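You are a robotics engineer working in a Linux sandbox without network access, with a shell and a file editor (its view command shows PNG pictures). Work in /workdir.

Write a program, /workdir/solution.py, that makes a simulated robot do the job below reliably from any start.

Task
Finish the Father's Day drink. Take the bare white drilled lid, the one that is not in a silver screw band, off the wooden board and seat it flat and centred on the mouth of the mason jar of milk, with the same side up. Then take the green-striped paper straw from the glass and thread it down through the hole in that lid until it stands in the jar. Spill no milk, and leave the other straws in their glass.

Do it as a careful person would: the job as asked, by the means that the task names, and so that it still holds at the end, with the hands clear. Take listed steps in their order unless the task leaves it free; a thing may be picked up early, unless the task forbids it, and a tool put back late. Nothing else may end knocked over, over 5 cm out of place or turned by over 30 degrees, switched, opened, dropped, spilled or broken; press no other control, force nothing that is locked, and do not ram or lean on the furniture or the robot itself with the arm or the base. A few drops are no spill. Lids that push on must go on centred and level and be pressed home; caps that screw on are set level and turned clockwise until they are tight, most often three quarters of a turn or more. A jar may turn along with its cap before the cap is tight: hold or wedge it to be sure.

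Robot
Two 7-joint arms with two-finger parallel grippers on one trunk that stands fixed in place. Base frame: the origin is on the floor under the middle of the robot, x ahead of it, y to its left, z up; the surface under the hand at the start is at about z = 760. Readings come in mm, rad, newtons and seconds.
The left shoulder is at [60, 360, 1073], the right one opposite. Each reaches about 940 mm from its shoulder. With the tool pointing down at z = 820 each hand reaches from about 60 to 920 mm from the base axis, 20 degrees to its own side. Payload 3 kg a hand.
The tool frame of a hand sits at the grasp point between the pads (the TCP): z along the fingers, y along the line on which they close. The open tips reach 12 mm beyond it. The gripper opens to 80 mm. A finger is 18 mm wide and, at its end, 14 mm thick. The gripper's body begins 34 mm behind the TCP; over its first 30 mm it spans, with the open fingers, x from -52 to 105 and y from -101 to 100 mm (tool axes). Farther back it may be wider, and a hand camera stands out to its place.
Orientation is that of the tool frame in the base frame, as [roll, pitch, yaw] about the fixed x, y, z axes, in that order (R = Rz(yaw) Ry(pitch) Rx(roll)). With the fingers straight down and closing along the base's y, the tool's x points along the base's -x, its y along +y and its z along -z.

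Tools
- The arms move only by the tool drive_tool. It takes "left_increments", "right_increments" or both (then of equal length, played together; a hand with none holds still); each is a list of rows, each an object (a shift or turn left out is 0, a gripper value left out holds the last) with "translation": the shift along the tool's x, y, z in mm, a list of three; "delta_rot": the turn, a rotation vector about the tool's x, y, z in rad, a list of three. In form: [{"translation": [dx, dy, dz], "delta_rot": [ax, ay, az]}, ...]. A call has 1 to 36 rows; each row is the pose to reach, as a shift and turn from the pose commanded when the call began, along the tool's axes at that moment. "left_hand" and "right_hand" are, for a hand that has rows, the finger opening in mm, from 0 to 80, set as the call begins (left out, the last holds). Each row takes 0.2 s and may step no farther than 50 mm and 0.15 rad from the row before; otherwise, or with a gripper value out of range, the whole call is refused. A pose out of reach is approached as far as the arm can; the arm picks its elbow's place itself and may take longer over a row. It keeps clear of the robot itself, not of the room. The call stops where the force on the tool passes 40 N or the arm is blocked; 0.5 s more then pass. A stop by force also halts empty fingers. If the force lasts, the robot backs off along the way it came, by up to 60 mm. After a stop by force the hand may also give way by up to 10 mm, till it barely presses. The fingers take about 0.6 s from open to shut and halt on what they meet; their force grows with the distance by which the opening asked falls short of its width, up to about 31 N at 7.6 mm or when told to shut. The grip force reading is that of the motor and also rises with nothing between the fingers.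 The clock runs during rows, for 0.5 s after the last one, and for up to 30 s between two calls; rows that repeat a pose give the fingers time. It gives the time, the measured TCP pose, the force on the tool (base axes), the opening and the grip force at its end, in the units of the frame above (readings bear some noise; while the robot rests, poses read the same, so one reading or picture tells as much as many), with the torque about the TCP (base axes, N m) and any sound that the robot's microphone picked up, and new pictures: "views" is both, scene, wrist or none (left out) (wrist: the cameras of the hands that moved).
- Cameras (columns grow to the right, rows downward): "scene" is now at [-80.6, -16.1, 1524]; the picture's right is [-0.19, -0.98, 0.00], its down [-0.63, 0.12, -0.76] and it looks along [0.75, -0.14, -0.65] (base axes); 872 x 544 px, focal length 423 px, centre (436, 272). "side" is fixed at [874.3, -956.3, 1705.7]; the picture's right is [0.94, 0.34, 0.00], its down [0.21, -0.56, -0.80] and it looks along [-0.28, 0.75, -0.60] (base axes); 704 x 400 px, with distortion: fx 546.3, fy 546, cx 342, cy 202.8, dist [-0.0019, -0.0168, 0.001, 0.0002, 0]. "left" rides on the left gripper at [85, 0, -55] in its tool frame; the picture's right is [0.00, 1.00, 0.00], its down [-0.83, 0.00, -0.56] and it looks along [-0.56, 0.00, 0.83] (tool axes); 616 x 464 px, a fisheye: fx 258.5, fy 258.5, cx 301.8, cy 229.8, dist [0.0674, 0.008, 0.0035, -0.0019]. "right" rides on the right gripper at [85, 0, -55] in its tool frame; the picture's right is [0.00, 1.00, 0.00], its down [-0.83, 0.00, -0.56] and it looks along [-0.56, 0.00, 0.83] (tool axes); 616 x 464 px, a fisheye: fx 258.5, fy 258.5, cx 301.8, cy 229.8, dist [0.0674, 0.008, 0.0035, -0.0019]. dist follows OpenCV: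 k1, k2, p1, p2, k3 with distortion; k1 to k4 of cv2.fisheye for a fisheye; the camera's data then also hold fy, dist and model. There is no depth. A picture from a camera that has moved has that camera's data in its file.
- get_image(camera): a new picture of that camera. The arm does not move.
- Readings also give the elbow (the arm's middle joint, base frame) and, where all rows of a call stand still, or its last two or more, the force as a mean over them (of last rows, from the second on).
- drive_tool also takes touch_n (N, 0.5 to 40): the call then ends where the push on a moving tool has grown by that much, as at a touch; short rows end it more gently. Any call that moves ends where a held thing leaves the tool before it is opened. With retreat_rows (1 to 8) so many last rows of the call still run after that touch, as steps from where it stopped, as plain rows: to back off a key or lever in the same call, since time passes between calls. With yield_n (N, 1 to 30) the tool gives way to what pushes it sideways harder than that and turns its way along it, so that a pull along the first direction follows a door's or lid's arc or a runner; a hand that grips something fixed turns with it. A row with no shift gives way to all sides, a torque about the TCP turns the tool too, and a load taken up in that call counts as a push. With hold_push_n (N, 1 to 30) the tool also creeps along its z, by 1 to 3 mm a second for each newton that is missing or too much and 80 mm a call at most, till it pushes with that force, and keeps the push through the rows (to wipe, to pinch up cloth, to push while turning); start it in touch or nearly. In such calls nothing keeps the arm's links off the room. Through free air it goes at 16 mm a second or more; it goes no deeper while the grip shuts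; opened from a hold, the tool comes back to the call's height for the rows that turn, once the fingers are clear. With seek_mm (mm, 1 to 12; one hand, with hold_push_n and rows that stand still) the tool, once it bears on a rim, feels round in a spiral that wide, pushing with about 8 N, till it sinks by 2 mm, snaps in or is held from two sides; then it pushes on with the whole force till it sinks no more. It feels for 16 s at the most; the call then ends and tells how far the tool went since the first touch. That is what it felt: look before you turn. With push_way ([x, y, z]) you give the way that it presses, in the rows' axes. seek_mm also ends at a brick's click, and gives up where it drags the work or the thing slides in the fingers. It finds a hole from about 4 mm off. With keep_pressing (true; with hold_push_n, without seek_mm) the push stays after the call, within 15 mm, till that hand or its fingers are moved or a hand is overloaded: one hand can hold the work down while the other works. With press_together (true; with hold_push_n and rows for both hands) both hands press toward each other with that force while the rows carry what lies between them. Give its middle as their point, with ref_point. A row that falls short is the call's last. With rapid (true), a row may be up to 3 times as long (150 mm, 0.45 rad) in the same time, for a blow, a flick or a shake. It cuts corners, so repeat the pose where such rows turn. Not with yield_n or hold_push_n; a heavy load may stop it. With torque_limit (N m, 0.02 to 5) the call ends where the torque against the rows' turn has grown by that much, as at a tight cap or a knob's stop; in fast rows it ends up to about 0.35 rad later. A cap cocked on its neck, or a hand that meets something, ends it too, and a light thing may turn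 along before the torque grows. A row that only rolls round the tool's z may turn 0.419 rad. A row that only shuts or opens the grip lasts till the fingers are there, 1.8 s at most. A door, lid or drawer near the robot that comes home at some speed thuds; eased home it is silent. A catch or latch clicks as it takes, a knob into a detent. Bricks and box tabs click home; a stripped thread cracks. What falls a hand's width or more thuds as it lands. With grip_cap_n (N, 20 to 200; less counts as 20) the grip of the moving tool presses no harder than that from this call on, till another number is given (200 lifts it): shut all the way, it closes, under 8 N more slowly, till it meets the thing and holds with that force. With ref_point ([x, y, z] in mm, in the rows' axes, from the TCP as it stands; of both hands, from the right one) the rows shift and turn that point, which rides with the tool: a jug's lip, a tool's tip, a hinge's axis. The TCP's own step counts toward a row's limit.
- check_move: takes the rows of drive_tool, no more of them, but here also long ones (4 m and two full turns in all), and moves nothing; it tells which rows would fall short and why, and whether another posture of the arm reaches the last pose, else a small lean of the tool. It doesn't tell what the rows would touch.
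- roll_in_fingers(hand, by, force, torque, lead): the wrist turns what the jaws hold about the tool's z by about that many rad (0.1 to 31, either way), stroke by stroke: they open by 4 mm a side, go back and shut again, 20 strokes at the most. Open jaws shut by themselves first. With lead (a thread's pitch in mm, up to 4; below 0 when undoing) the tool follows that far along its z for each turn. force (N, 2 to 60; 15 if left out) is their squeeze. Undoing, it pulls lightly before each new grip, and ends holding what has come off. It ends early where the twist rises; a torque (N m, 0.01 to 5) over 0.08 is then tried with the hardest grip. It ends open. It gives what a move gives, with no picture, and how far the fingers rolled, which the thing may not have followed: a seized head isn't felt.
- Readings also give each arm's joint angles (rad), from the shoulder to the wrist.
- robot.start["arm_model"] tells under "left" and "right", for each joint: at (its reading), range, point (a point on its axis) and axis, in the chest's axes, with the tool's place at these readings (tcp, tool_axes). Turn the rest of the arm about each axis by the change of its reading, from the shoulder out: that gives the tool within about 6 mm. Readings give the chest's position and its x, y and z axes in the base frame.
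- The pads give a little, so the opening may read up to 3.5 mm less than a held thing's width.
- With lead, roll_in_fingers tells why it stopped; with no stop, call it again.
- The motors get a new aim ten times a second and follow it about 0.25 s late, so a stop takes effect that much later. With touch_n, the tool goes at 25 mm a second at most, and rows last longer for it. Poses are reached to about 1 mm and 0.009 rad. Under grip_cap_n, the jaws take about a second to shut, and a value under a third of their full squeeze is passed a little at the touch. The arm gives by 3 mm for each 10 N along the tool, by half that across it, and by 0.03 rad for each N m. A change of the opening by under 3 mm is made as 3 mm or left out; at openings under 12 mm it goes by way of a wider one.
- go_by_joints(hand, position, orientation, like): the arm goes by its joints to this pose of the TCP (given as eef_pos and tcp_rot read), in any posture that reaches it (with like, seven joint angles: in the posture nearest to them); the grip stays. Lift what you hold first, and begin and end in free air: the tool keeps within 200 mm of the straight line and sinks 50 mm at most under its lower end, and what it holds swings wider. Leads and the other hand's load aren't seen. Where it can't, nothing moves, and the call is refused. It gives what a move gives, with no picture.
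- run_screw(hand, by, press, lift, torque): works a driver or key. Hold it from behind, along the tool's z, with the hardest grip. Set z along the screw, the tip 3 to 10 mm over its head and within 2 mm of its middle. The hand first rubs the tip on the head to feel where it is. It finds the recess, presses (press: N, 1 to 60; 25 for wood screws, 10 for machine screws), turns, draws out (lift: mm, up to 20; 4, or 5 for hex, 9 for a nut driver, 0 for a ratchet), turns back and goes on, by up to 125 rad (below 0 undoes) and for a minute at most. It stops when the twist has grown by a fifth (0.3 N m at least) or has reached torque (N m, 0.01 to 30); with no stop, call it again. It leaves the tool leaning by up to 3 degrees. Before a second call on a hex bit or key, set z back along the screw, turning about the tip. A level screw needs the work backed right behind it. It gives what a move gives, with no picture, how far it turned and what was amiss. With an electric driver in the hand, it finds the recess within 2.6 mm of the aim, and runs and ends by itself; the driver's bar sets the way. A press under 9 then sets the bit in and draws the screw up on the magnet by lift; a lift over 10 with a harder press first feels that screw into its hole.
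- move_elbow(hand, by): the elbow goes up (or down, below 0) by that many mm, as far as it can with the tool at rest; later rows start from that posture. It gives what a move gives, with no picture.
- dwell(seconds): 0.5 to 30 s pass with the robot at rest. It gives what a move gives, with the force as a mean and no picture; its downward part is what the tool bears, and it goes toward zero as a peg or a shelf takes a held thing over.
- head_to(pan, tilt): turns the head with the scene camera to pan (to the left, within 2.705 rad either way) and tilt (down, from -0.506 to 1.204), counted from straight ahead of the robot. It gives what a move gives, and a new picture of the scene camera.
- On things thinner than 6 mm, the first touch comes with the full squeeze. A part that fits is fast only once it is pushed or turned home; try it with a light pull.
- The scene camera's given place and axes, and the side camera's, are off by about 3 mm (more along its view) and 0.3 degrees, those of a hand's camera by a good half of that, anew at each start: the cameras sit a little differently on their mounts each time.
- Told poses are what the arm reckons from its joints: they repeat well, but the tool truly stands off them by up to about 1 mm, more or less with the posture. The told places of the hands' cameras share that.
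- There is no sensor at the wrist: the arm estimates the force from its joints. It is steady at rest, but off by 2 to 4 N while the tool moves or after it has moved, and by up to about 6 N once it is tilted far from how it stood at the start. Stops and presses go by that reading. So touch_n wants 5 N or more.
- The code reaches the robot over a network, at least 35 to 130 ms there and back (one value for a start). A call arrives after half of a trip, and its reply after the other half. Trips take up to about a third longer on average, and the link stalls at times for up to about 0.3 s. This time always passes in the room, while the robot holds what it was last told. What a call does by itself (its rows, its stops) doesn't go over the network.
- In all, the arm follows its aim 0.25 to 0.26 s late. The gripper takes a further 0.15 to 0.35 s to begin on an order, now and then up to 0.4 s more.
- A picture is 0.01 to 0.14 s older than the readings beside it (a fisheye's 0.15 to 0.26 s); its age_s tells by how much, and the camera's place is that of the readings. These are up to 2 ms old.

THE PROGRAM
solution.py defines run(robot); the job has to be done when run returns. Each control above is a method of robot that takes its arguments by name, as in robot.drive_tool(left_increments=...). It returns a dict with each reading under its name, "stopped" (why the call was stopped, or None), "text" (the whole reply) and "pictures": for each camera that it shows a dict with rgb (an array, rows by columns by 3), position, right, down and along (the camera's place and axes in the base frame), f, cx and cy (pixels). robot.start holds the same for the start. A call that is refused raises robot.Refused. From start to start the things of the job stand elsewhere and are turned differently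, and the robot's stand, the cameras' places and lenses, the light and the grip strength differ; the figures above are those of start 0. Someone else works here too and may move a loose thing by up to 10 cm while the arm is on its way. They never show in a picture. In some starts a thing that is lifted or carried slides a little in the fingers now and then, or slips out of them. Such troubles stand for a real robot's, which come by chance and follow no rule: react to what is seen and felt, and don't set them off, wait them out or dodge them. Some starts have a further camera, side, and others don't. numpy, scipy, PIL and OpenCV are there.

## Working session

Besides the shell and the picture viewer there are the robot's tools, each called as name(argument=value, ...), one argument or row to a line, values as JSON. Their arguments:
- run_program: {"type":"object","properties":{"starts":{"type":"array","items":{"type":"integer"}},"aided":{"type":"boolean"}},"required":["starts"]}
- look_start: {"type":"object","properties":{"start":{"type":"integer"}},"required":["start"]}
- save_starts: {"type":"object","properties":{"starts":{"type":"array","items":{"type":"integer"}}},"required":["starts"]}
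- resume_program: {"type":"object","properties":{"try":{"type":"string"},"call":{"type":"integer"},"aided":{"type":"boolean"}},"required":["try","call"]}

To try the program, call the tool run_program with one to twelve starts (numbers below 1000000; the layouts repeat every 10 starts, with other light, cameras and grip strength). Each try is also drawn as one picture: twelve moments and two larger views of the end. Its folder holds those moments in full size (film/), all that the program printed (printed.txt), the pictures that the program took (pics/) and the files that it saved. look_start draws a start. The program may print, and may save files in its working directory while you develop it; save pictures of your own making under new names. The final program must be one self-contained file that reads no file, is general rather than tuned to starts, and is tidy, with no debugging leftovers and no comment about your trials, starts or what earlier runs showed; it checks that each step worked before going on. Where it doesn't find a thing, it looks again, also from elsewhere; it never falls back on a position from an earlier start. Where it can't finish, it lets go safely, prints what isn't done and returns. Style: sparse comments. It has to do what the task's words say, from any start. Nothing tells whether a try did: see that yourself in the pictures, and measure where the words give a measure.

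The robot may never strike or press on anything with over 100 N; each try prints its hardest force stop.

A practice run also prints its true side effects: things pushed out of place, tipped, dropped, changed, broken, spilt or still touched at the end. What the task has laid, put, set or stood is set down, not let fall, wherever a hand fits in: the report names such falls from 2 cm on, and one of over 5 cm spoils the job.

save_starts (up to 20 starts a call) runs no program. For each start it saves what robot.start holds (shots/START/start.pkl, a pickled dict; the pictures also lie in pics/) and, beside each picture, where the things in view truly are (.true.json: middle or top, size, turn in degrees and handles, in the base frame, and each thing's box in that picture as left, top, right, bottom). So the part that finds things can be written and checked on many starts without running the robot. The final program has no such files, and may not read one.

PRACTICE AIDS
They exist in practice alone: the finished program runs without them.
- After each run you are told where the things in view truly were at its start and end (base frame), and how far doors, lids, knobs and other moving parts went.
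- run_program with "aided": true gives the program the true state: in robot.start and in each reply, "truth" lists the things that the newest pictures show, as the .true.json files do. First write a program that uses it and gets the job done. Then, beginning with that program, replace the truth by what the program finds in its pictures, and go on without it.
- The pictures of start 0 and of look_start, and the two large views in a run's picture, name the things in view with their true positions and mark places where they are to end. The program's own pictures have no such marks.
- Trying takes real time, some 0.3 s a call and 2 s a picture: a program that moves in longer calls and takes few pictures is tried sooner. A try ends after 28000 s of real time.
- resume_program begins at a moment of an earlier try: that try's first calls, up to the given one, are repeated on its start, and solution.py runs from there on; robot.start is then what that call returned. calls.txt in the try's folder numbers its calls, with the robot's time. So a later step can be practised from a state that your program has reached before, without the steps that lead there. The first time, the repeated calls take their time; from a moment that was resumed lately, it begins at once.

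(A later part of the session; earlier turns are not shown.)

View /tmp/m0.png

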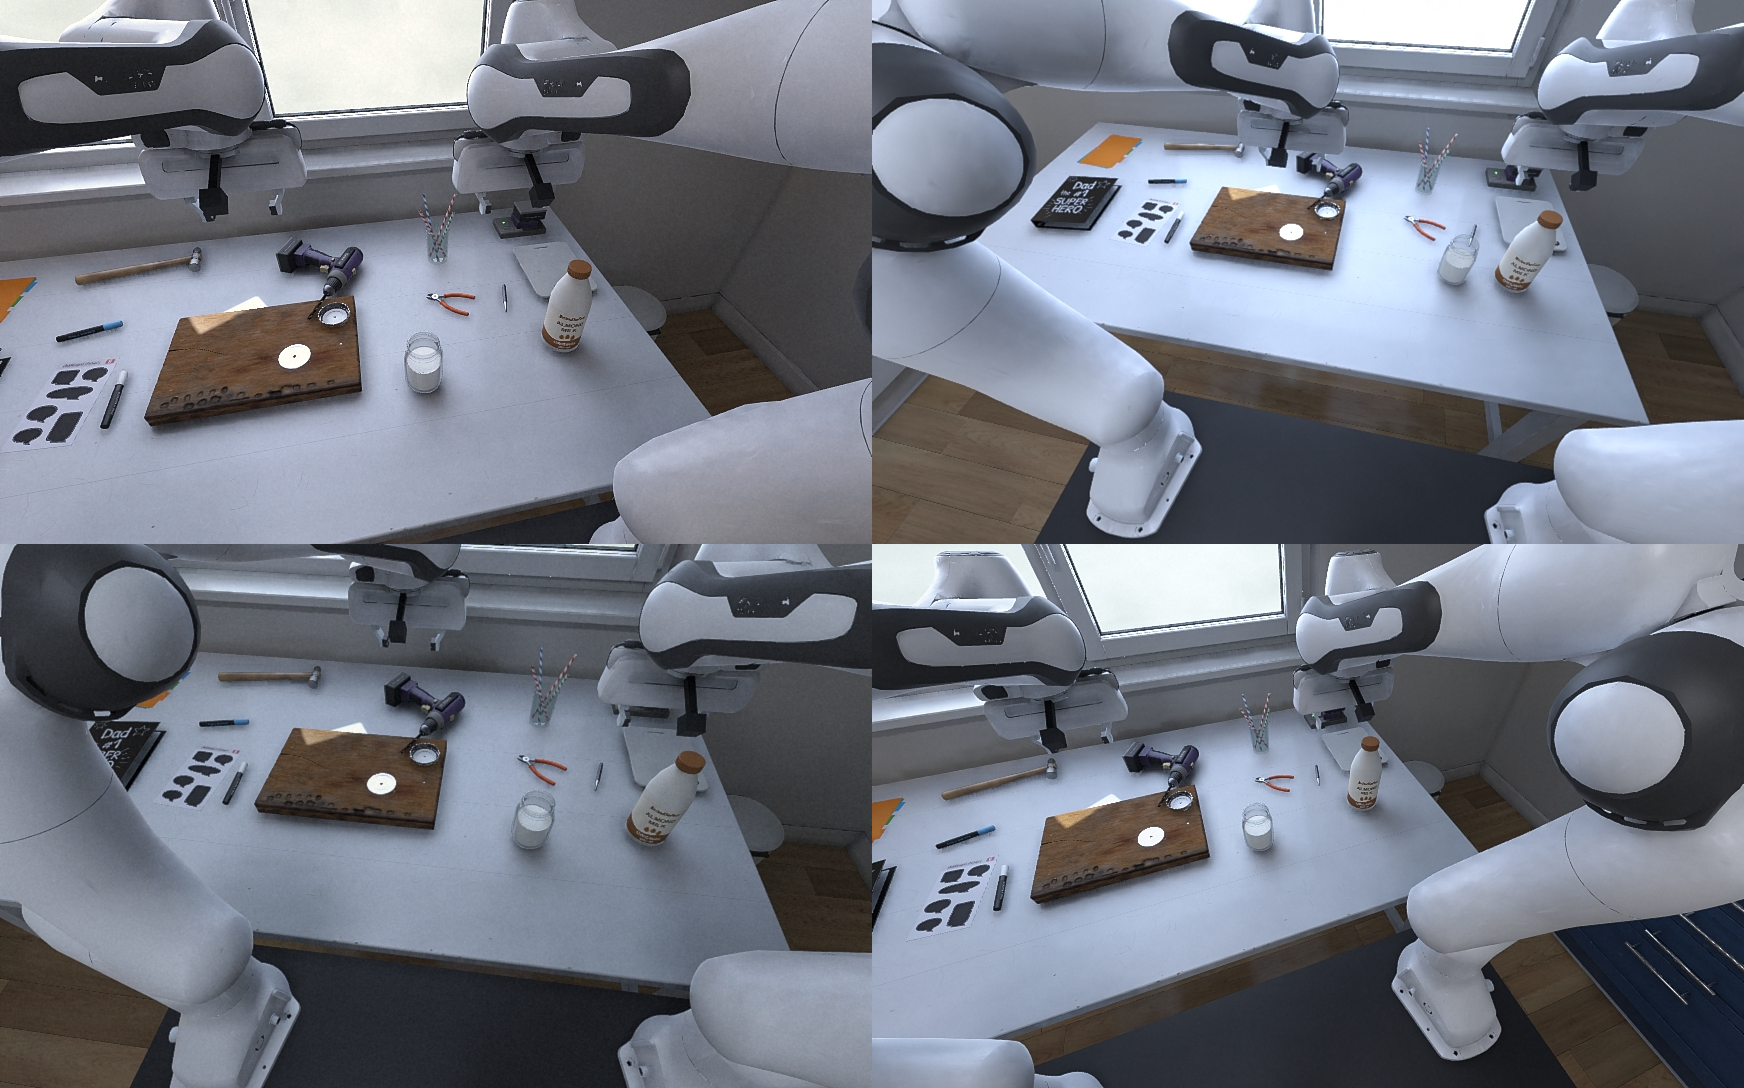

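View /tmp/m4.png

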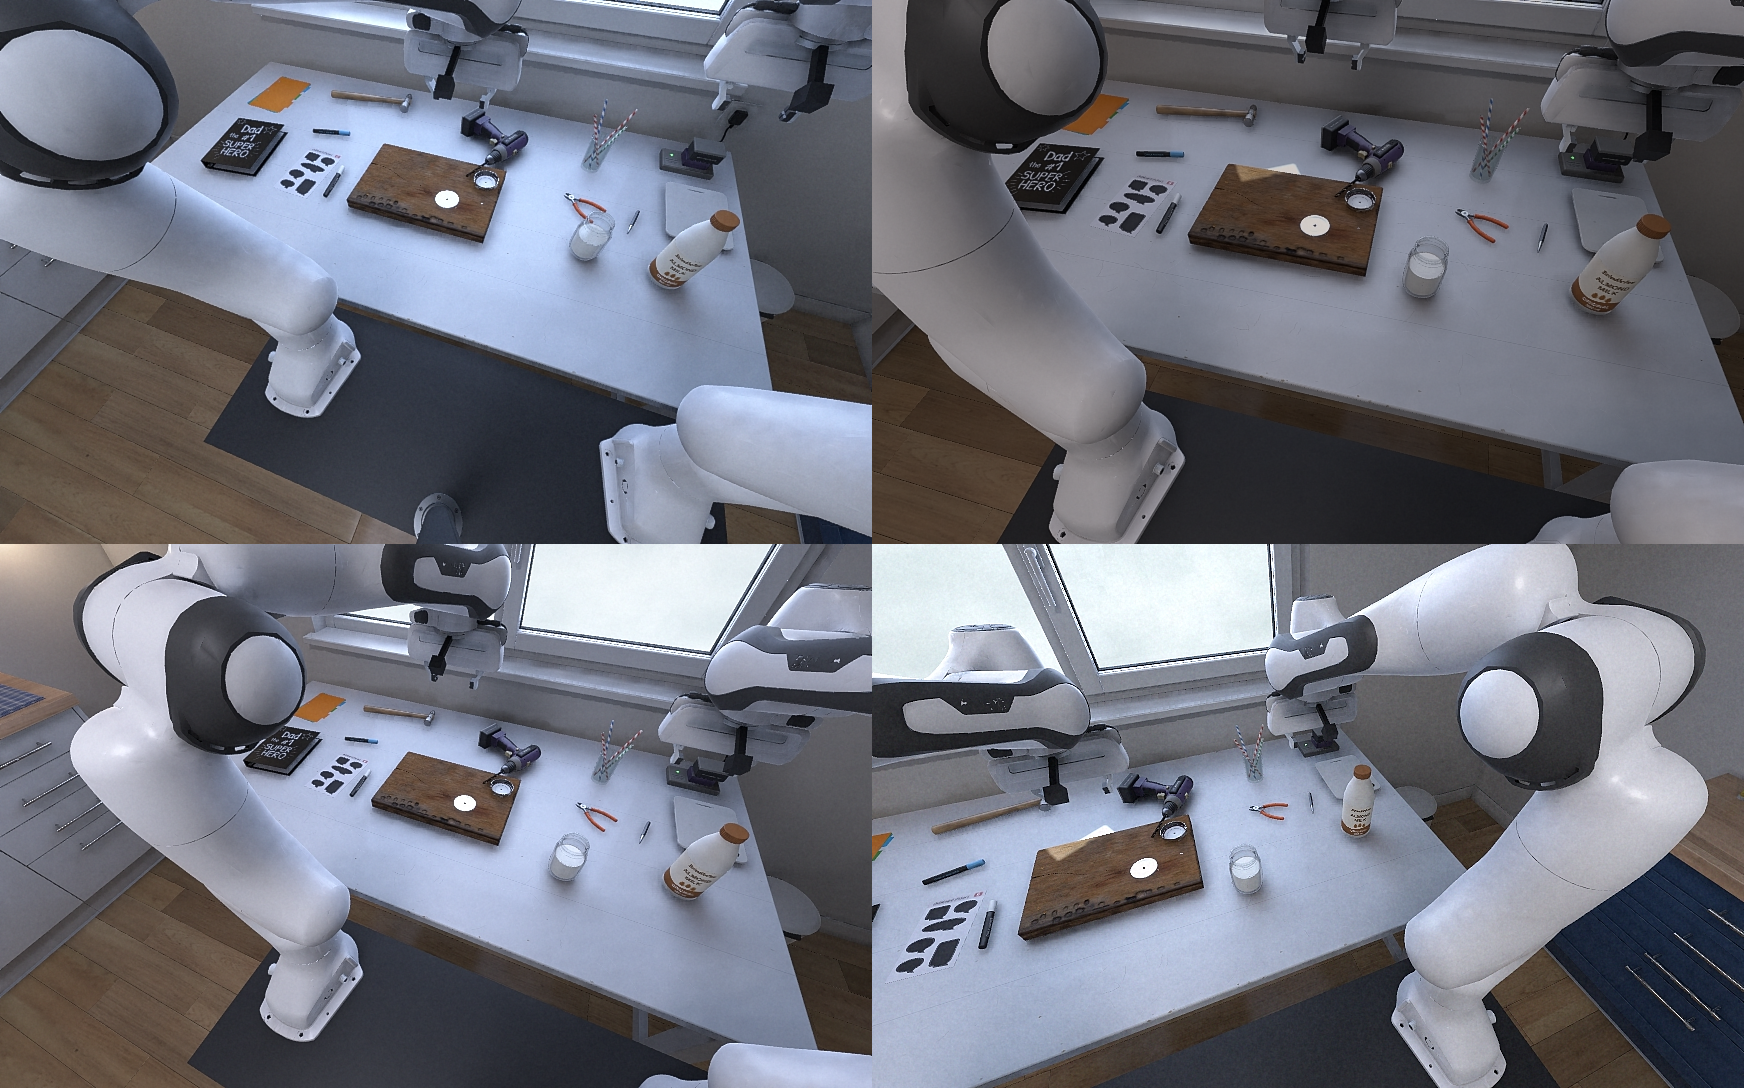

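View /tmp/m8.png

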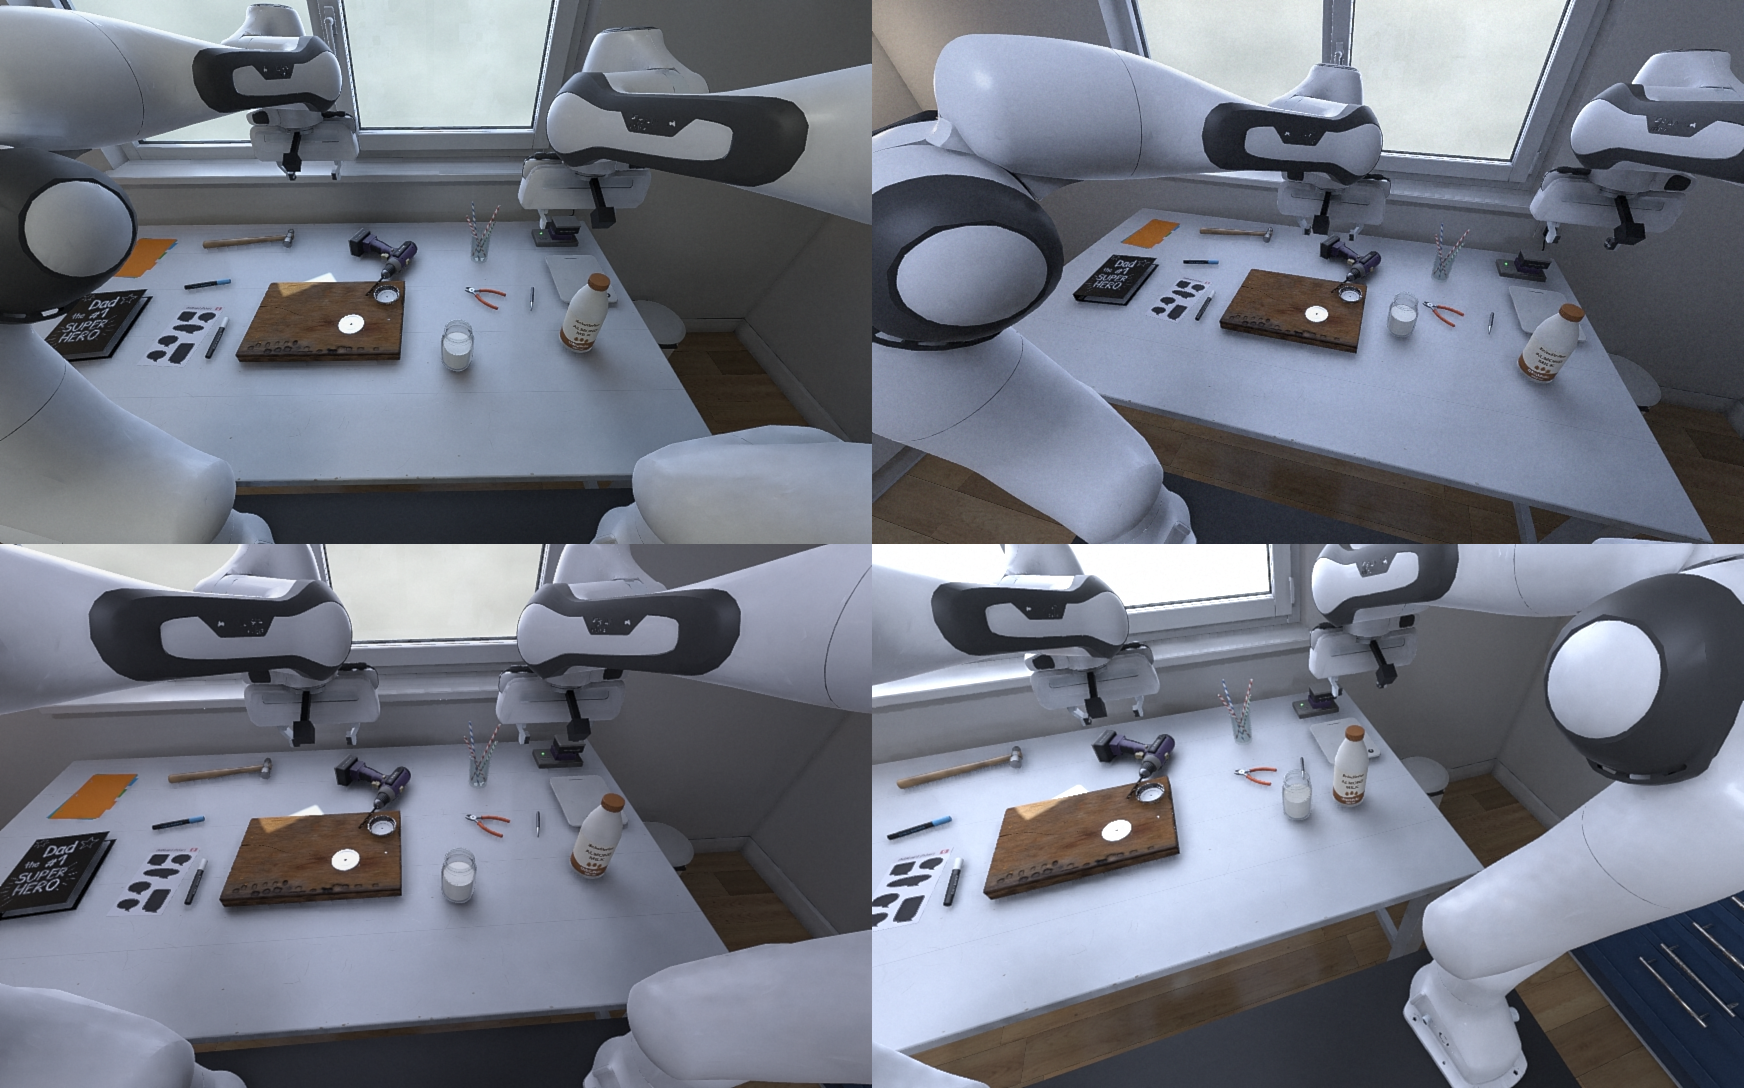

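```bash
cd /workdir; mkdir -p dev; cat > dev/common.py <<'EOF'
import pickle, json, glob, numpy as np, cv2
from PIL import Image
def load(s):
    d=pickle.load(open(f'/workdir/shots/{s}/start.pkl','rb'))
    T={}
    for f in glob.glob(f'/workdir/shots/{s}/pics/*.true.json'):
        for t in json.load(open(f))['things']: T[t['name']]=t
    return d,T
def project(p,P):
    P=np.asarray(P,float); d=P-p['position']
    x,y,z=d@p['right'],d@p['down'],d@p['along']
    if p.get('model')=='fisheye':
        r=np.hypot(x,y); th=np.arctan2(r,z); k=p['dist']; t2=th*th
        td=th*(1+t2*(k[0]+t2*(k[1]+t2*(k[2]+t2*k[3])))); s=td/np.maximum(r,1e-9)
        return np.stack([p['cx']+p['f']*x*s,p['cy']+p['fy']*y*s],-1)
    x=x/z;y=y/z
    if 'dist' in p:
        k1,k2,p1,p2,k3=p['dist']; r2=x*x+y*y; g=1+r2*(k1+r2*(k2+r2*k3))
        x,y=x*g+2*p1*x*y+p2*(r2+2*x*x), y*g+p1*(r2+2*y*y)+2*p2*x*y
    return np.stack([p['cx']+p['f']*x,p['cy']+p.get('fy',p['f'])*y],-1)
def crop(im,c,h,scale):
    c=np.round(c).astype(int)
    I=Image.fromarray(im).crop((c[0]-h,c[1]-h,c[0]+h,c[1]+h))
    return I.resize((int(2*h*scale),)*2,Image.BICUBIC)
def sheet(ims,n,path):
    ims=[Image.fromarray(i) if isinstance(i,np.ndarray) else i for i in ims]
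    w=max(i.size[0] for i in ims);h=max(i.size[1] for i in ims)
    W=Image.new('RGB',(w*n,h*((len(ims)+n-1)//n)))
    for i,im in enumerate(ims): W.paste(im,(w*(i%n),h*(i//n)))
    W.save(path)
EOF
cd dev; python3 -c "
from common import *
ims=[]
for s in [0,1,6,7,14]:
    d,T=load(s)
    for c in ['scene','right','side']:
        p=d['pictures'][c]
        ims.append(crop(p['rgb'],project(p,T['paper straw']['centre']),55,3.2))
sheet([ims[3*i+j] for j in range(3) for i in range(5)],5,'/tmp/a.png')
ims=[]
for s in [1,2]:
    d,T=load(s)
    ims+=[d['pictures']['left']['rgb'],d['pictures']['right']['rgb']]
sheet(ims,2,'/tmp/b.png')
"
```

```text
(no output)
```

View /tmp/a.png

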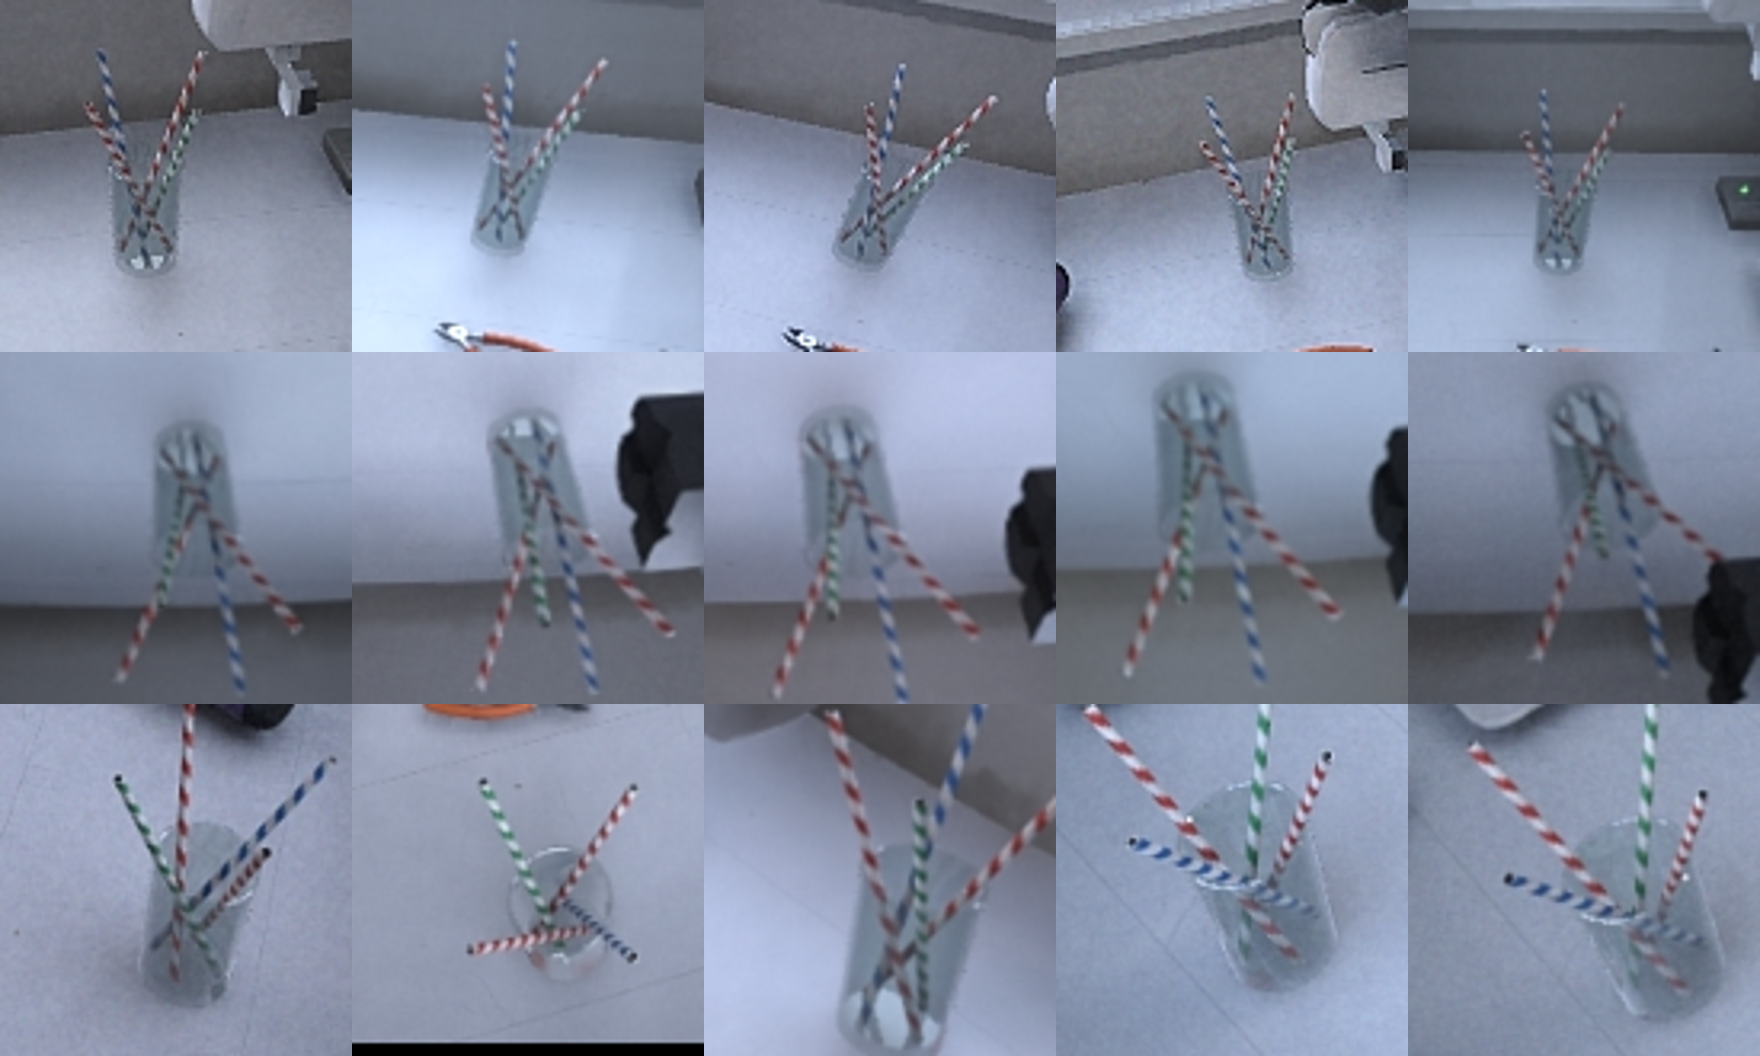

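View /tmp/b.png

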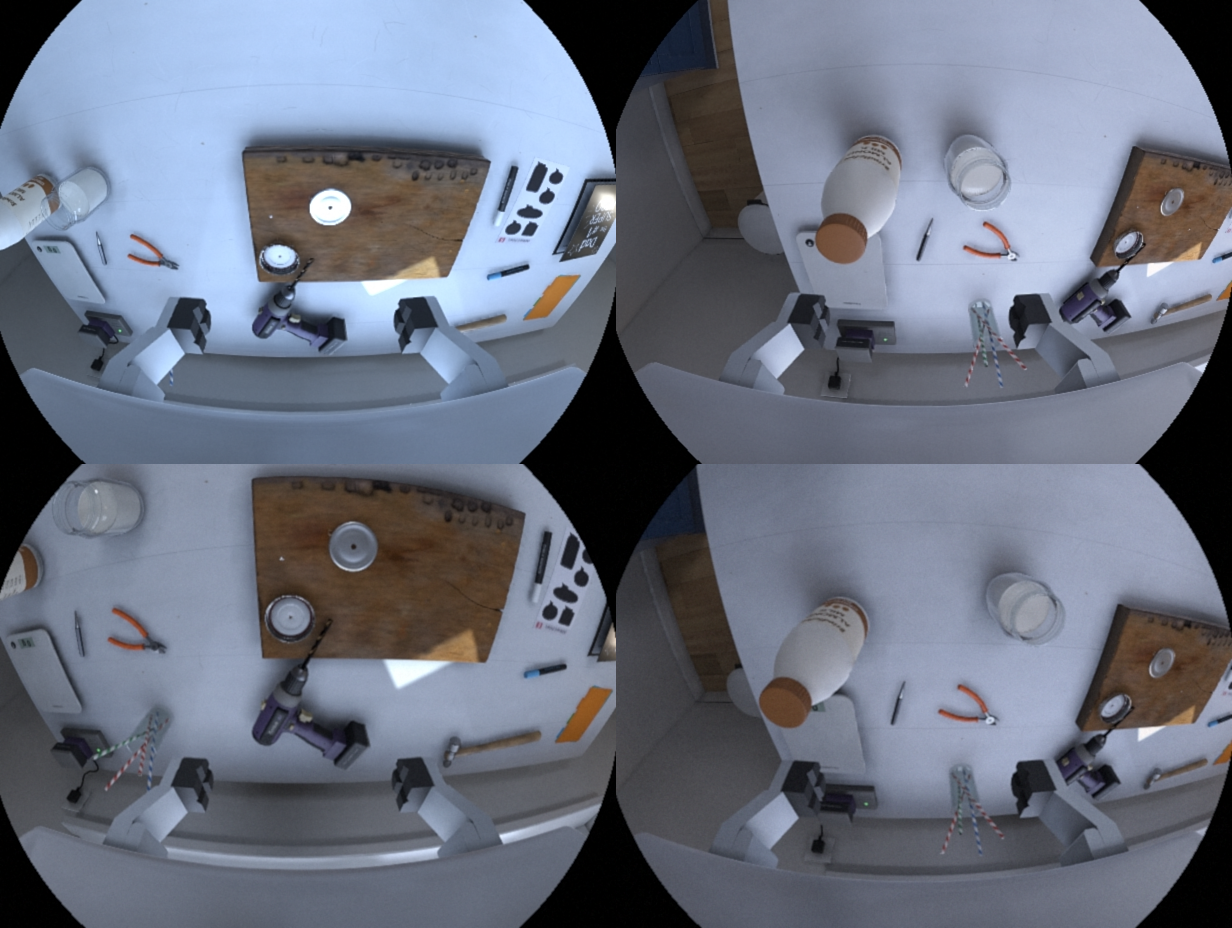

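```bash
cd /workdir; python3 -c "
import json,glob
for s in range(20):
    seen=set()
    for f in glob.glob(f'shots/{s}/pics/*.true.json'):
        for t in json.load(open(f))['things']:
            if ('straw' in t['name'] or 'glass' in t['name'] or 'milk' ==t['name']):
                k=(t['name'],tuple(t['centre']),tuple(t['size']),t['yaw'],t['tilt'],tuple(t['foot_top_z']))
                seen.add(k)
    print(s,seen)
names=set()
for f in glob.glob('shots/*/pics/*.true.json'):
    for t in json.load(open(f))['things']: names.add(t['name'])
print(names)
"
```

```text
0 {('paper straw', (852.0, -226.0, 858.0), (6.0, 6.0, 197.0), -156.0, 25, (768.0, 949.0))}
1 {('paper straw', (952.0, -176.0, 858.0), (6.0, 6.0, 197.0), -156.0, 25, (768.0, 949.0))}
2 {('paper straw', (852.0, -176.0, 858.0), (6.0, 6.0, 197.0), -156.0, 25, (768.0, 949.0))}
3 {('paper straw', (902.0, -226.0, 858.0), (6.0, 6.0, 197.0), -156.0, 25, (768.0, 949.0))}
4 {('paper straw', (852.0, -176.0, 858.0), (6.0, 6.0, 197.0), -156.0, 25, (768.0, 949.0))}
5 {('paper straw', (902.0, -226.0, 858.0), (6.0, 6.0, 197.0), -156.0, 25, (768.0, 949.0))}
6 {('paper straw', (902.0, -176.0, 858.0), (6.0, 6.0, 197.0), -156.0, 25, (768.0, 949.0)), ('paper straw', (903.0, -144.0, 859.0), (6.0, 6.0, 197.0), 110.0, 24, (768.0, 950.0))}
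7 {('paper straw', (902.0, -226.0, 858.0), (6.0, 6.0, 197.0), -156.0, 25, (768.0, 949.0)), ('paper straw', (938.0, -194.0, 858.0), (6.0, 6.0, 197.0), 24.0, 25, (768.0, 949.0)), ('paper straw', (937.0, -227.0, 859.0), (6.0, 6.0, 197.0), -70.0, 24, (768.0, 950.0)), ('paper straw', (903.0, -193.0, 859.0), (6.0, 6.0, 197.0), 110.0, 24, (768.0, 950.0))}
8 {('paper straw', (852.0, -176.0, 858.0), (6.0, 6.0, 197.0), -156.0, 25, (768.0, 949.0))}
9 {('paper straw', (952.0, -226.0, 858.0), (6.0, 6.0, 197.0), -156.0, 25, (768.0, 949.0))}
10 {('paper straw', (852.0, -226.0, 858.0), (6.0, 6.0, 197.0), -156.0, 25, (768.0, 949.0))}
11 {('paper straw', (952.0, -176.0, 858.0), (6.0, 6.0, 197.0), -156.0, 25, (768.0, 949.0))}
12 {('paper straw', (852.0, -176.0, 858.0), (6.0, 6.0, 197.0), -156.0, 25, (768.0, 949.0))}
13 {('paper straw', (902.0, -226.0, 858.0), (6.0, 6.0, 197.0), -156.0, 25, (768.0, 949.0))}
14 {('paper straw', (853.0, -144.0, 859.0), (6.0, 6.0, 197.0), 110.0, 24, (768.0, 950.0)), ('paper straw', (852.0, -176.0, 858.0), (6.0, 6.0, 197.0), -156.0, 25, (768.0, 949.0)), ('paper straw', (887.0, -177.0, 859.0), (6.0, 6.0, 197.0), -70.0, 24, (768.0, 950.0))}
15 {('paper straw', (902.0, -226.0, 858.0), (6.0, 6.0, 197.0), -156.0, 25, (768.0, 949.0))}
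16 {('paper straw', (902.0, -176.0, 858.0), (6.0, 6.0, 197.0), -156.0, 25, (768.0, 949.0))}
17 {('paper straw', (902.0, -226.0, 858.0), (6.0, 6.0, 197.0), -156.0, 25, (768.0, 949.0))}
18 {('paper straw', (853.0, -144.0, 859.0), (6.0, 6.0, 197.0), 110.0, 24, (768.0, 950.0)), ('paper straw', (852.0, -176.0, 858.0), (6.0, 6.0, 197.0), -156.0, 25, (768.0, 949.0)), ('paper straw', (887.0, -177.0, 859.0), (6.0, 6.0, 197.0), -70.0, 24, (768.0, 950.0))}
19 {('paper straw', (952.0, -226.0, 858.0), (6.0, 6.0, 197.0), -156.0, 25, (768.0, 949.0))}
{'drilled jar lid', 'cordless drill', 'pilot-holed jar lid', 'clippers handle', 'paper straw', 'drill chuck', 'battery pack', 'mason jar', 'original almond milk bottle', 'drill trigger', 'drill speed switch', 'wire clippers', 'drill direction switch', 'pine backing board', 'centre punch', 'kitchen scale tare button', 'screw band', 'bottle cap'}
```

look_start(
  start=9,
)

```text
t: 0.0
left_eef_pos: [503.8, 118.0, 1175.0]
left_tcp_rot: [-3.141, 0.0, -3.141]
left_ft_force: [0.0, 0.0, 0.0]
left_moment: [0.0, 0.0, 0.0]
left_opening: 80.2
left_grip_force: 0.0
left_joint angles: [0.384, -0.18, 0.106, 2.004, 0.019, 1.316, 0.483]
left_elbow: [78.9, 343.0, 1398.8]
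right_eef_pos: [542.7, -333.1, 1199.4]
right_tcp_rot: [3.141, 0.0, -3.142]
right_ft_force: [0.0, 0.0, 0.0]
right_moment: [0.0, 0.0, 0.0]
right_opening: 80.2
right_grip_force: 0.1
right_joint angles: [-0.003, -0.246, 0.052, 2.011, 0.014, 1.377, 0.044]
right_elbow: [63.0, -356.0, 1400.0]
chest position: [-0.1, -0.2, 1072.9]
chest axes: [[1.0, -0.0002, 0.0], [0.0002, 1.0, 0.0], [0.0, 0.0, 1.0]]
head pan, tilt: [0.239, 0.656]
pictures: runs/002_start9/pics/000_scene.png, runs/002_start9/pics/000_right.png, runs/002_start9/pics/000_left.png, runs/002_start9/pics/000_side.png
```

```bash
cd /workdir; cat > dev/lib0.py <<'EOF'
import numpy as np, cv2
from scipy.spatial.transform import Rotation as Rot

DOWN = np.diag([-1.0, 1.0, -1.0])
def unit(v):
    v = np.asarray(v, float); return v / np.linalg.norm(v)
def down(yaw=0.0, lean=0.0):
    return Rot.from_euler('z', yaw).as_matrix() @ Rot.from_euler('y', -lean).as_matrix() @ DOWN

class Bot:
    def __init__(s, robot):
        s.r = robot; s.st = dict(robot.start)
    def upd(s, rep):
        s.st.update(rep); return rep
    def pose(s, h):
        return np.array(s.st[h + '_eef_pos'], float), Rot.from_euler('xyz', s.st[h + '_tcp_rot']).as_matrix()
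    def rows(s, h, p, R, step=35.0, turn=0.12, settle=1):
        p0, R0 = s.pose(h)
        d = R0.T @ (np.asarray(p, float) - p0); w = Rot.from_matrix(R0.T @ R).as_rotvec()
        n = int(max(1, np.ceil(np.linalg.norm(d) / step), np.ceil(np.linalg.norm(w) / turn)))
        n = min(n, 36 - settle)
        return [{'translation': (d * min(k, n) / n).tolist(), 'delta_rot': (w * min(k, n) / n).tolist()} for k in range(1, n + 1 + settle)]
    def move(s, h, p, R=None, opening=None, step=35.0, turn=0.12, settle=1, **kw):
        if R is None: R = s.pose(h)[1]
        a = {h + '_increments': s.rows(h, p, R, step, turn, settle)}
        if opening is not None: a[h + '_hand'] = opening
        rep = s.upd(s.r.drive_tool(**a, **kw))
        q, Q = s.pose(h)
        print('move', h, np.round(p, 1), '->', q, 'rot err %.3f' % np.linalg.norm(Rot.from_matrix(Q.T @ R).as_rotvec()), 'F', rep[h + '_ft_force'], 'open', rep[h + '_opening'], rep[h + '_grip_force'], rep['stopped'])
        return rep
    def look(s, cam):
        rep = s.upd(s.r.get_image(camera=cam))
        return rep['pictures'][cam]
    def check(s, h, p, R):
        p0, R0 = s.pose(h)
        d = R0.T @ (np.asarray(p, float) - p0); w = Rot.from_matrix(R0.T @ R).as_rotvec()
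        return s.r.check_move(**{h + '_increments': [{'translation': d.tolist(), 'delta_rot': w.tolist()}]})
def truth(rep, name):
    T = rep['truth']
    if isinstance(T, dict): T = T.get('things', T)
    return [t for t in T if t['name'] == name]
EOF
cat > dev/e1.py <<'EOF'
def run(robot):
    b = Bot(robot)
    print(type(robot.start['truth']), str(robot.start['truth'])[:600])
    lid = np.array([650, 220, 795.]); jar = np.array([604, -231, 882.]); straw = np.array([952, -176, 858.])
    for lean in (0, 0.2, 0.4):
        for yaw in (0, -0.8):
            print(lean, yaw, b.check('left', jar + [0, 0, 20], down(yaw, lean)))
    for dz in (200, 100, 50, 20):
        b.move('left', lid + [0, 0, dz], down()); b.look('left')
    b.move('left', lid + [-20, 0, 70], down(0, -0.5)); b.look('left')
    b.move('left', lid + [-100, 100, 300], down())
    for dz in (150, 80, 30):
        b.move('right', jar + [0, 0, dz + (60 if dz==150 else 0)], down(0.6)); b.look('right')
    b.move('right', jar + [30, 20, 150], down(0.6, -0.5)); b.look('right')
    ax = np.array([np.sin(.436) * np.cos(np.radians(-156)), np.sin(.436) * np.sin(np.radians(-156)), np.cos(.436)])
    top = straw + 98.5 * ax
    R = down(np.radians(24), 0.436)
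    for d in (200, 120, 60, 25):
        rep = b.move('right', top + d * ax, R); b.look('right')
    print(rep['text'])
    print(b.st['truth'])
    b.move('right', top + 150 * ax, R)
EOF
cat dev/lib0.py dev/e1.py > solution.py
```

```text
(no output)
```

run_program(
  starts=[1],
  aided=true,
)

```text
start 1: the program ran to its end; ended at 24 s after 34 calls; force stops 0; side effects: none; picture: runs/003_start1/film.png
truly, at the start (base frame, mm): drilled jar lid middle [650.0, 220.0, 795.0], turned -90.0 degrees; mason jar middle [604.0, -231.0, 821.0], turned -24.0 degrees; paper straw middle [952.0, -176.0, 858.0], turned -156.0 degrees; bottle cap middle [610.0, -380.0, 977.0], turned -105.0 degrees; original almond milk bottle middle [610.0, -380.0, 871.0], turned -105.0 degrees; screw band middle [753.0, 133.0, 801.0], turned -15.0 degrees; pine backing board middle [691.0, 290.0, 776.0], turned -90.0 degrees; pilot-holed jar lid middle [753.0, 133.0, 796.0], turned -15.0 degrees; centre punch middle [766.0, -298.0, 765.0], turned -15.0 degrees; clippers handle middle [763.0, -150.0, 765.0], turned to 20.0 degrees (shut 0.0, open 20.0); kitchen scale tare button middle [764.0, -520.0, 779.0], slid to -0.0 (shut 0.0, open 2.0); wire clippers middle [799.0, -161.0, 765.0], turned 70.0 degrees; drill chuck middle [853.0, 144.0, 796.0], turned to -0.0 degrees (shut 0.0, open 360.0)
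truly, at the end (base frame, mm): drilled jar lid middle [650.0, 220.0, 795.0], turned -90.0 degrees; mason jar middle [604.0, -231.0, 821.0], turned -24.0 degrees; paper straw middle [952.0, -176.0, 858.0], turned -156.0 degrees; paper straw middle [953.0, -143.0, 859.0], turned 110.0 degrees; paper straw middle [987.0, -177.0, 859.0], turned -70.0 degrees; paper straw middle [988.0, -144.0, 858.0], turned 24.0 degrees; straw glass middle [970.0, -160.0, 813.0], turned -90.0 degrees; bottle cap middle [610.0, -380.0, 977.0], turned -105.0 degrees; wire clippers middle [799.0, -161.0, 765.0], turned 70.0 degrees; centre punch middle [766.0, -298.0, 765.0], turned -15.0 degrees; clippers handle middle [763.0, -150.0, 765.0], turned to 20.0 degrees (shut 0.0, open 20.0); pine backing board middle [691.0, 290.0, 776.0], turned -90.0 degrees; original almond milk bottle middle [610.0, -380.0, 871.0], turned -105.0 degrees; kitchen scale middle [850.0, -465.0, 769.0], turned -90.0 degrees; screw band middle [753.0, 133.0, 801.0], turned -15.0 degrees; pilot-holed jar lid middle [753.0, 133.0, 796.0], turned -15.0 degrees
truly, parts that move: clippers handle turns from 0 (shut) to 20 (open) degrees: 20 at the start, 20 to 20 on the way, 20 at the end; kitchen scale tare button slides from 0 (shut) to 2 (open) mm: -0 at the start, -0 to -0 on the way, -0 at the end; drill chuck turns from 0 (shut) to 360 (open) degrees: -0 at the start, -0 to -0 on the way, -0 at the end; drill trigger slides from 0 (shut) to 7 (open) mm: -0 at the start, -0 to -0 on the way, -0 at the end; drill speed switch slides from 0 (shut) to 9 (open) mm: 0 at the start, 0 to 0 on the way, 0 at the end; drill direction switch slides from -4 (shut) to 4 (open) mm: 4 at the start, 4 to 4 on the way, 4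 at the end
 1.0]]
head pan, tilt: [0.199, 0.862]
[{'name': 'drilled jar lid', 'centre': [650.0, 220.0, 795.0], 'size': [68.0, 68.0, 4.0], 'yaw': -90.0, 'tilt': 0, 'foot_top_z': [793.0, 797.0]}, {'name': 'mason jar', 'centre': [604.0, -231.0, 821.0], 'size': [76.0, 76.0, 122.0], 'yaw': -24.0, 'tilt': 0, 'foot_top_z': [760.0, 882.0]}, {'name': 'paper straw', 'centre': [952.0, -176.0, 858.0], 'size': [6.0, 6.0, 197.0], 'yaw': -156.0, 'tilt': 25, 'foot_top_z': [768.0, 949.0]}, {'name': 'paper straw', 'centre': [953.0, -143.0, 859.0], 'size': [6.0, 6.0, 197.0], 'yaw': 110.0, 'tilt': 24, 'foot_top_z': [768.0, 950.0]}, {'name': 'paper straw', 'centre': [987.0, -177.0, 859.0], 'size': [6.0, 6.0, 197.0], 'yaw': -70.0, 'tilt': 24, 'foot_top_z': [768.0, 950.0]}, {'name': 'paper straw', 'centre': [988.0, -144.0, 858.0], 'size': [6.0, 6.0, 197.0], 'yaw': 24.0, 'tilt': 25, 'foot_top_z': [768.0, 949.0]}, {'name': 'straw glass', 'centre': [970.0, -160.0, 813.0], 'size': [66.0, 64.0, 105.0], 'yaw': -90.0, 'tilt': 0, 'foot_top_z': [760.0, 865.0]}, {'name': 'wire clippers', 'centre': [799.0, -161.0, 765.0], 'size': [129.0, 33.0, 13.0], 'yaw': 70.0, 'tilt': 0, 'foot_top_z': [759.0, 772.0]}, {'name': 'clippers handle', 'centre': [763.0, -150.0, 765.0], 'moves': 'turns', 'axis': [0.0, 0.0, -1.0], 'pivot': [805.0, -120.0, 765.0], 'now': 20.0, 'shut_open': [0.0, 20.0]}, {'name': 'centre punch', 'centre': [766.0, -298.0, 765.0], 'size': [102.0, 10.0, 11.0], 'yaw': -15.0, 'tilt': 30, 'foot_top_z': [758.0, 772.0]}, {'name': 'drill speed switch', 'centre': [915.0, 81.0, 794.0], 'moves': 'slides', 'axis': [0.89, -0.45, -0.02], 'now': 0.0, 'shut_open': [0.0, 9.0]}, {'name': 'kitchen scale', 'centre': [850.0, -465.0, 769.0], 'size': [170.0, 220.0, 18.0], 'yaw': -90.0, 'tilt': 0, 'foot_top_z': [760.0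, 778.0]}, {'name': 'bottle cap', 'centre': [610.0, -380.0, 977.0], 'size': [45.0, 45.0, 17.0], 'yaw': -105.0, 'tilt': 0, 'foot_top_z': [968.0, 985.0]}, {'name': 'pine backing board', 'centre': [691.0, 290.0, 776.0], 'size': [410.0, 268.0, 33.0], 'yaw': -90.0, 'tilt': 0, 'foot_top_z': [760.0, 793.0]}, {'name': 'spare battery pack', 'centre': [1070.0, -472.0, 813.0], 'size': [84.0, 66.0, 58.0], 'yaw': -90.0, 'tilt': 0, 'foot_top_z': [784.0, 842.0]}, {'name': 'battery charger', 'centre': [1070.0, -445.0, 783.0], 'size': [150.0, 90.0, 46.0], 'yaw': -90.0, 'tilt': 0, 'foot_top_z': [760.0, 806.0]}]
move right [ 856.1 -218.7 1083.3] -> [ 855.8 -219.1 1083.6] rot err 0.007 F [1.1, 1.4, 0.9] open 80.1 0.0 None
```

```bash
cd /workdir; ls runs/003_start1 runs/003_start1/pics; cut -c1-420 runs/003_start1/printed.txt | head -40; cd dev; python3 -c "
from common import *
fs=sorted(glob.glob('../runs/003_start1/pics/*.png'))
fs=[f for f in fs if not f.split('/')[-1].startswith('000')]
print(fs)
sheet([Image.open(f) for f in fs[:6]],3,'/tmp/a.png')
sheet([Image.open(f) for f in fs[6:12]],3,'/tmp/b.png')
"
```

```text
runs/003_start1:
calls.txt
film
film.png
pics
printed.txt
solution.py

runs/003_start1/pics:
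000_left.json
000_left.png
000_right.json
000_right.png
000_scene.json
000_scene.png
000_side.json
000_side.png
008_left.json
008_left.png
010_left.json
010_left.png
012_left.json
012_left.png
015_left.json
015_left.png
017_left.json
017_left.png
021_right.json
021_right.png
023_right.json
023_right.png
025_right.json
025_right.png
027_right.json
027_right.png
030_right.json
030_right.png
032_right.json
032_right.png
034_right.json
034_right.png
036_right.json
036_right.png
<class 'list'> [{'name': 'drilled jar lid', 'centre': [650.0, 220.0, 795.0], 'size': [68.0, 68.0, 4.0], 'yaw': -90.0, 'tilt': 0, 'foot_top_z': [793.0, 797.0]}, {'name': 'mason jar', 'centre': [604.0, -231.0, 821.0], 'size': [76.0, 76.0, 122.0], 'yaw': -24.0, 'tilt': 0, 'foot_top_z': [760.0, 882.0]}, {'name': 'paper straw', 'centre': [952.0, -176.0, 858.0], 'size': [6.0, 6.0, 197.0], 'yaw': -156.0, 'tilt': 25, 'foot_t
0 0 {'stopped': None, 'text': 'left hand would fall short: row 1 (row 1: the arm would meet the other arm; short by 73.0 mm and 0.0 rad; no clear posture reaches the last pose from here; it does with the tool turned by [-0.524, 0.0, 0.0] rad about the base axes)', 'left hand would fall short': 'row 1 (row 1: the arm would meet the other arm; short by 73.0 mm and 0.0 rad; no clear posture reaches the last pose from he
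0 -0.8 {'stopped': None, 'text': 'left hand would fall short: row 1 (row 1: the arm would meet the other arm; short by 73.0 mm and 0.14 rad; no clear posture reaches the last pose from here; it does with the tool turned by [0.0, -0.524, 0.0] rad about the base axes)', 'left hand would fall short': 'row 1 (row 1: the arm would meet the other arm; short by 73.0 mm and 0.14 rad; no clear posture reaches the last pose fr
0.2 0 {'stopped': None, 'text': 'left hand would fall short: row 1 (row 1: the arm would meet the other arm; short by 77.0 mm and 0.035 rad; no clear posture reaches the last pose from here; it does with the tool turned by [-0.262, 0.0, -0.052] rad about the base axes)', 'left hand would fall short': 'row 1 (row 1: the arm would meet the other arm; short by 77.0 mm and 0.035 rad; no clear posture reaches the last pos
0.2 -0.8 {'stopped': None, 'text': 'left hand would fall short: row 1 (row 1: the arm would meet the other arm; short by 44.0 mm and 0.087 rad; no clear posture reaches the last pose from here; it does with the tool turned by [0.0, -0.262, 0.035] rad about the base axes)', 'left hand would fall short': 'row 1 (row 1: the arm would meet the other arm; short by 44.0 mm and 0.087 rad; no clear posture reaches the last p
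0.4 0 {'stopped': None, 'text': 'left hand would fall short: row 1 (row 1: the arm would meet the other arm; short by 60.0 mm and 0.052 rad; no clear posture reaches the last pose from here; it does with the tool turned by [-0.244, 0.0, -0.105] rad about the base axes)', 'left hand would fall short': 'row 1 (row 1: the arm would meet the other arm; short by 60.0 mm and 0.052 rad; no clear posture reaches the last pos
0.4 -0.8 {'stopped': None, 'text': 'every row is in reach', 'every row is in reach': '', 'truth': [{'name': 'drilled jar lid', 'centre': [650.0, 220.0, 795.0], 'size': [68.0, 68.0, 4.0], 'yaw': -90.0, 'tilt': 0, 'foot_top_z': [793.0, 797.0]}, {'name': 'mason jar', 'centre': [604.0, -231.0, 821.0], 'size': [76.0, 76.0, 122.0], 'yaw': -24.0, 'tilt': 0, 'foot_top_z': [760.0, 882.0]}, {'name': 'paper straw', 'centre': [9
move left [650. 220. 995.] -> [650.4 220.  994.6] rot err 0.001 F [2.0, 0.7, -0.1] open 80.1 0.0 None
move left [650. 220. 895.] -> [649.3 219.5 894.9] rot err 0.001 F [3.2, 0.5, -0.5] open 80.1 0.0 None
move left [650. 220. 845.] -> [649.8 220.4 845.6] rot err 0.002 F [0.2, -0.4, -0.7] open 80.1 0.0 None
move left [650. 220. 815.] -> [649.4 219.6 814.6] rot err 0.001 F [3.0, 0.4, 0.8] open 80.1 0.0 None
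move left [630. 220. 865.] -> [630.8 220.  865.4] rot err 0.004 F [4.0, 0.3, 2.7] open 80.1 0.1 None
move left [ 550.  320. 1095.] -> [ 548.9  320.8 1094.5] rot err 0.004 F [0.0, 0.0, 1.1] open 80.1 0.0 None
move right [ 604. -231. 1092.] -> [ 604.  -230.6 1092. ] rot err 0.004 F [0.3, 0.4, 0.7] open 80.1 0.1 None
move right [ 604. -231.  962.] -> [ 603.5 -231.4  962. ] rot err 0.006 F [0.6, 0.0, 0.7] open 80.1 0.1 None
move right [ 604. -231.  912.] -> [ 603.8 -230.9  911.3] rot err 0.003 F [-0.7, -1.3, 0.0] open 80.1 0.0 None
move right [ 634. -211. 1032.] -> [ 633.9 -211.5 1033.1] rot err 0.006 F [-0.7, -0.1, 0.7] open 80.1 0.1 None
move right [ 836.8 -227.3 1128.6] -> [ 837.1 -226.6 1128.3] rot err 0.004 F [1.7, 0.7, -0.1] open 80.1 0.0 None
move right [ 867.7 -213.5 1056.1] -> [ 868.3 -214.1 1055.5] rot err 0.006 F [-0.1, 0.8, -0.5] open 80.1 0.0 None
move right [ 890.8 -203.2 1001.7] -> [ 890.4 -202.1 1002.1] rot err 0.004 F [1.5, 0.6, -0.8] open 80.1 0.1 None
move right [ 904.4 -197.2  969.9] -> [ 904.4 -197.4  969.5] rot err 0.004 F [-0.2, 1.4, -0.3] open 80.1 0.0 None
t: 22.2
left_eef_pos: [549.3, 320.7, 1094.1]
left_tcp_rot: [-3.138, 0.0, -3.136]
left_ft_force: [1.2, 0.5, 1.0]
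left_moment: [-0.08, 0.07, 0.08]
left_opening: 80.1
left_grip_force: 0.0
left_joint angles: [0.079, -0.187, 0.002, 2.222, 0.003, 1.107, 0.082]
left_elbow: [81.9, 357.9, 1398.9]
right_eef_pos: [904.4, -197.4, 969.5]
right_tcp_rot: [-3.14, 0.436, -2.718]
right_ft_force: [-0.2, 1.4, -0.3]
right_moment: [-0.04, -0.06, -0.08]
right_opening: 80.1
right_grip_force: 0.0
right_joint angles: [0.119, 0.969, 0.103, 0.976, 0.033, 0.777, -0.283]
right_elbow: [364.0, -315.0, 1184.0]
right joints allow a turn about the tool's z of: [2.618, -3.665]
chest position: [0.2, 0.3, 1073.1]
['../runs/003_start1/pics/008_left.png', '../runs/003_start1/pics/010_left.png', '../runs/003_start1/pics/012_left.png', '../runs/003_start1/pics/015_left.png', '../runs/003_start1/pics/017_left.png', '../runs/003_start1/pics/021_right.png', '../runs/003_start1/pics/023_right.png', '../runs/003_start1/pics/025_right.png', '../runs/003_start1/pics/027_right.png', '../runs/003_start1/pics/030_right.png', '../runs/003_start1/pics/032_right.png', '../runs/003_start1/pics/034_right.png', '../runs/003_start1/pics/036_right.png']
```

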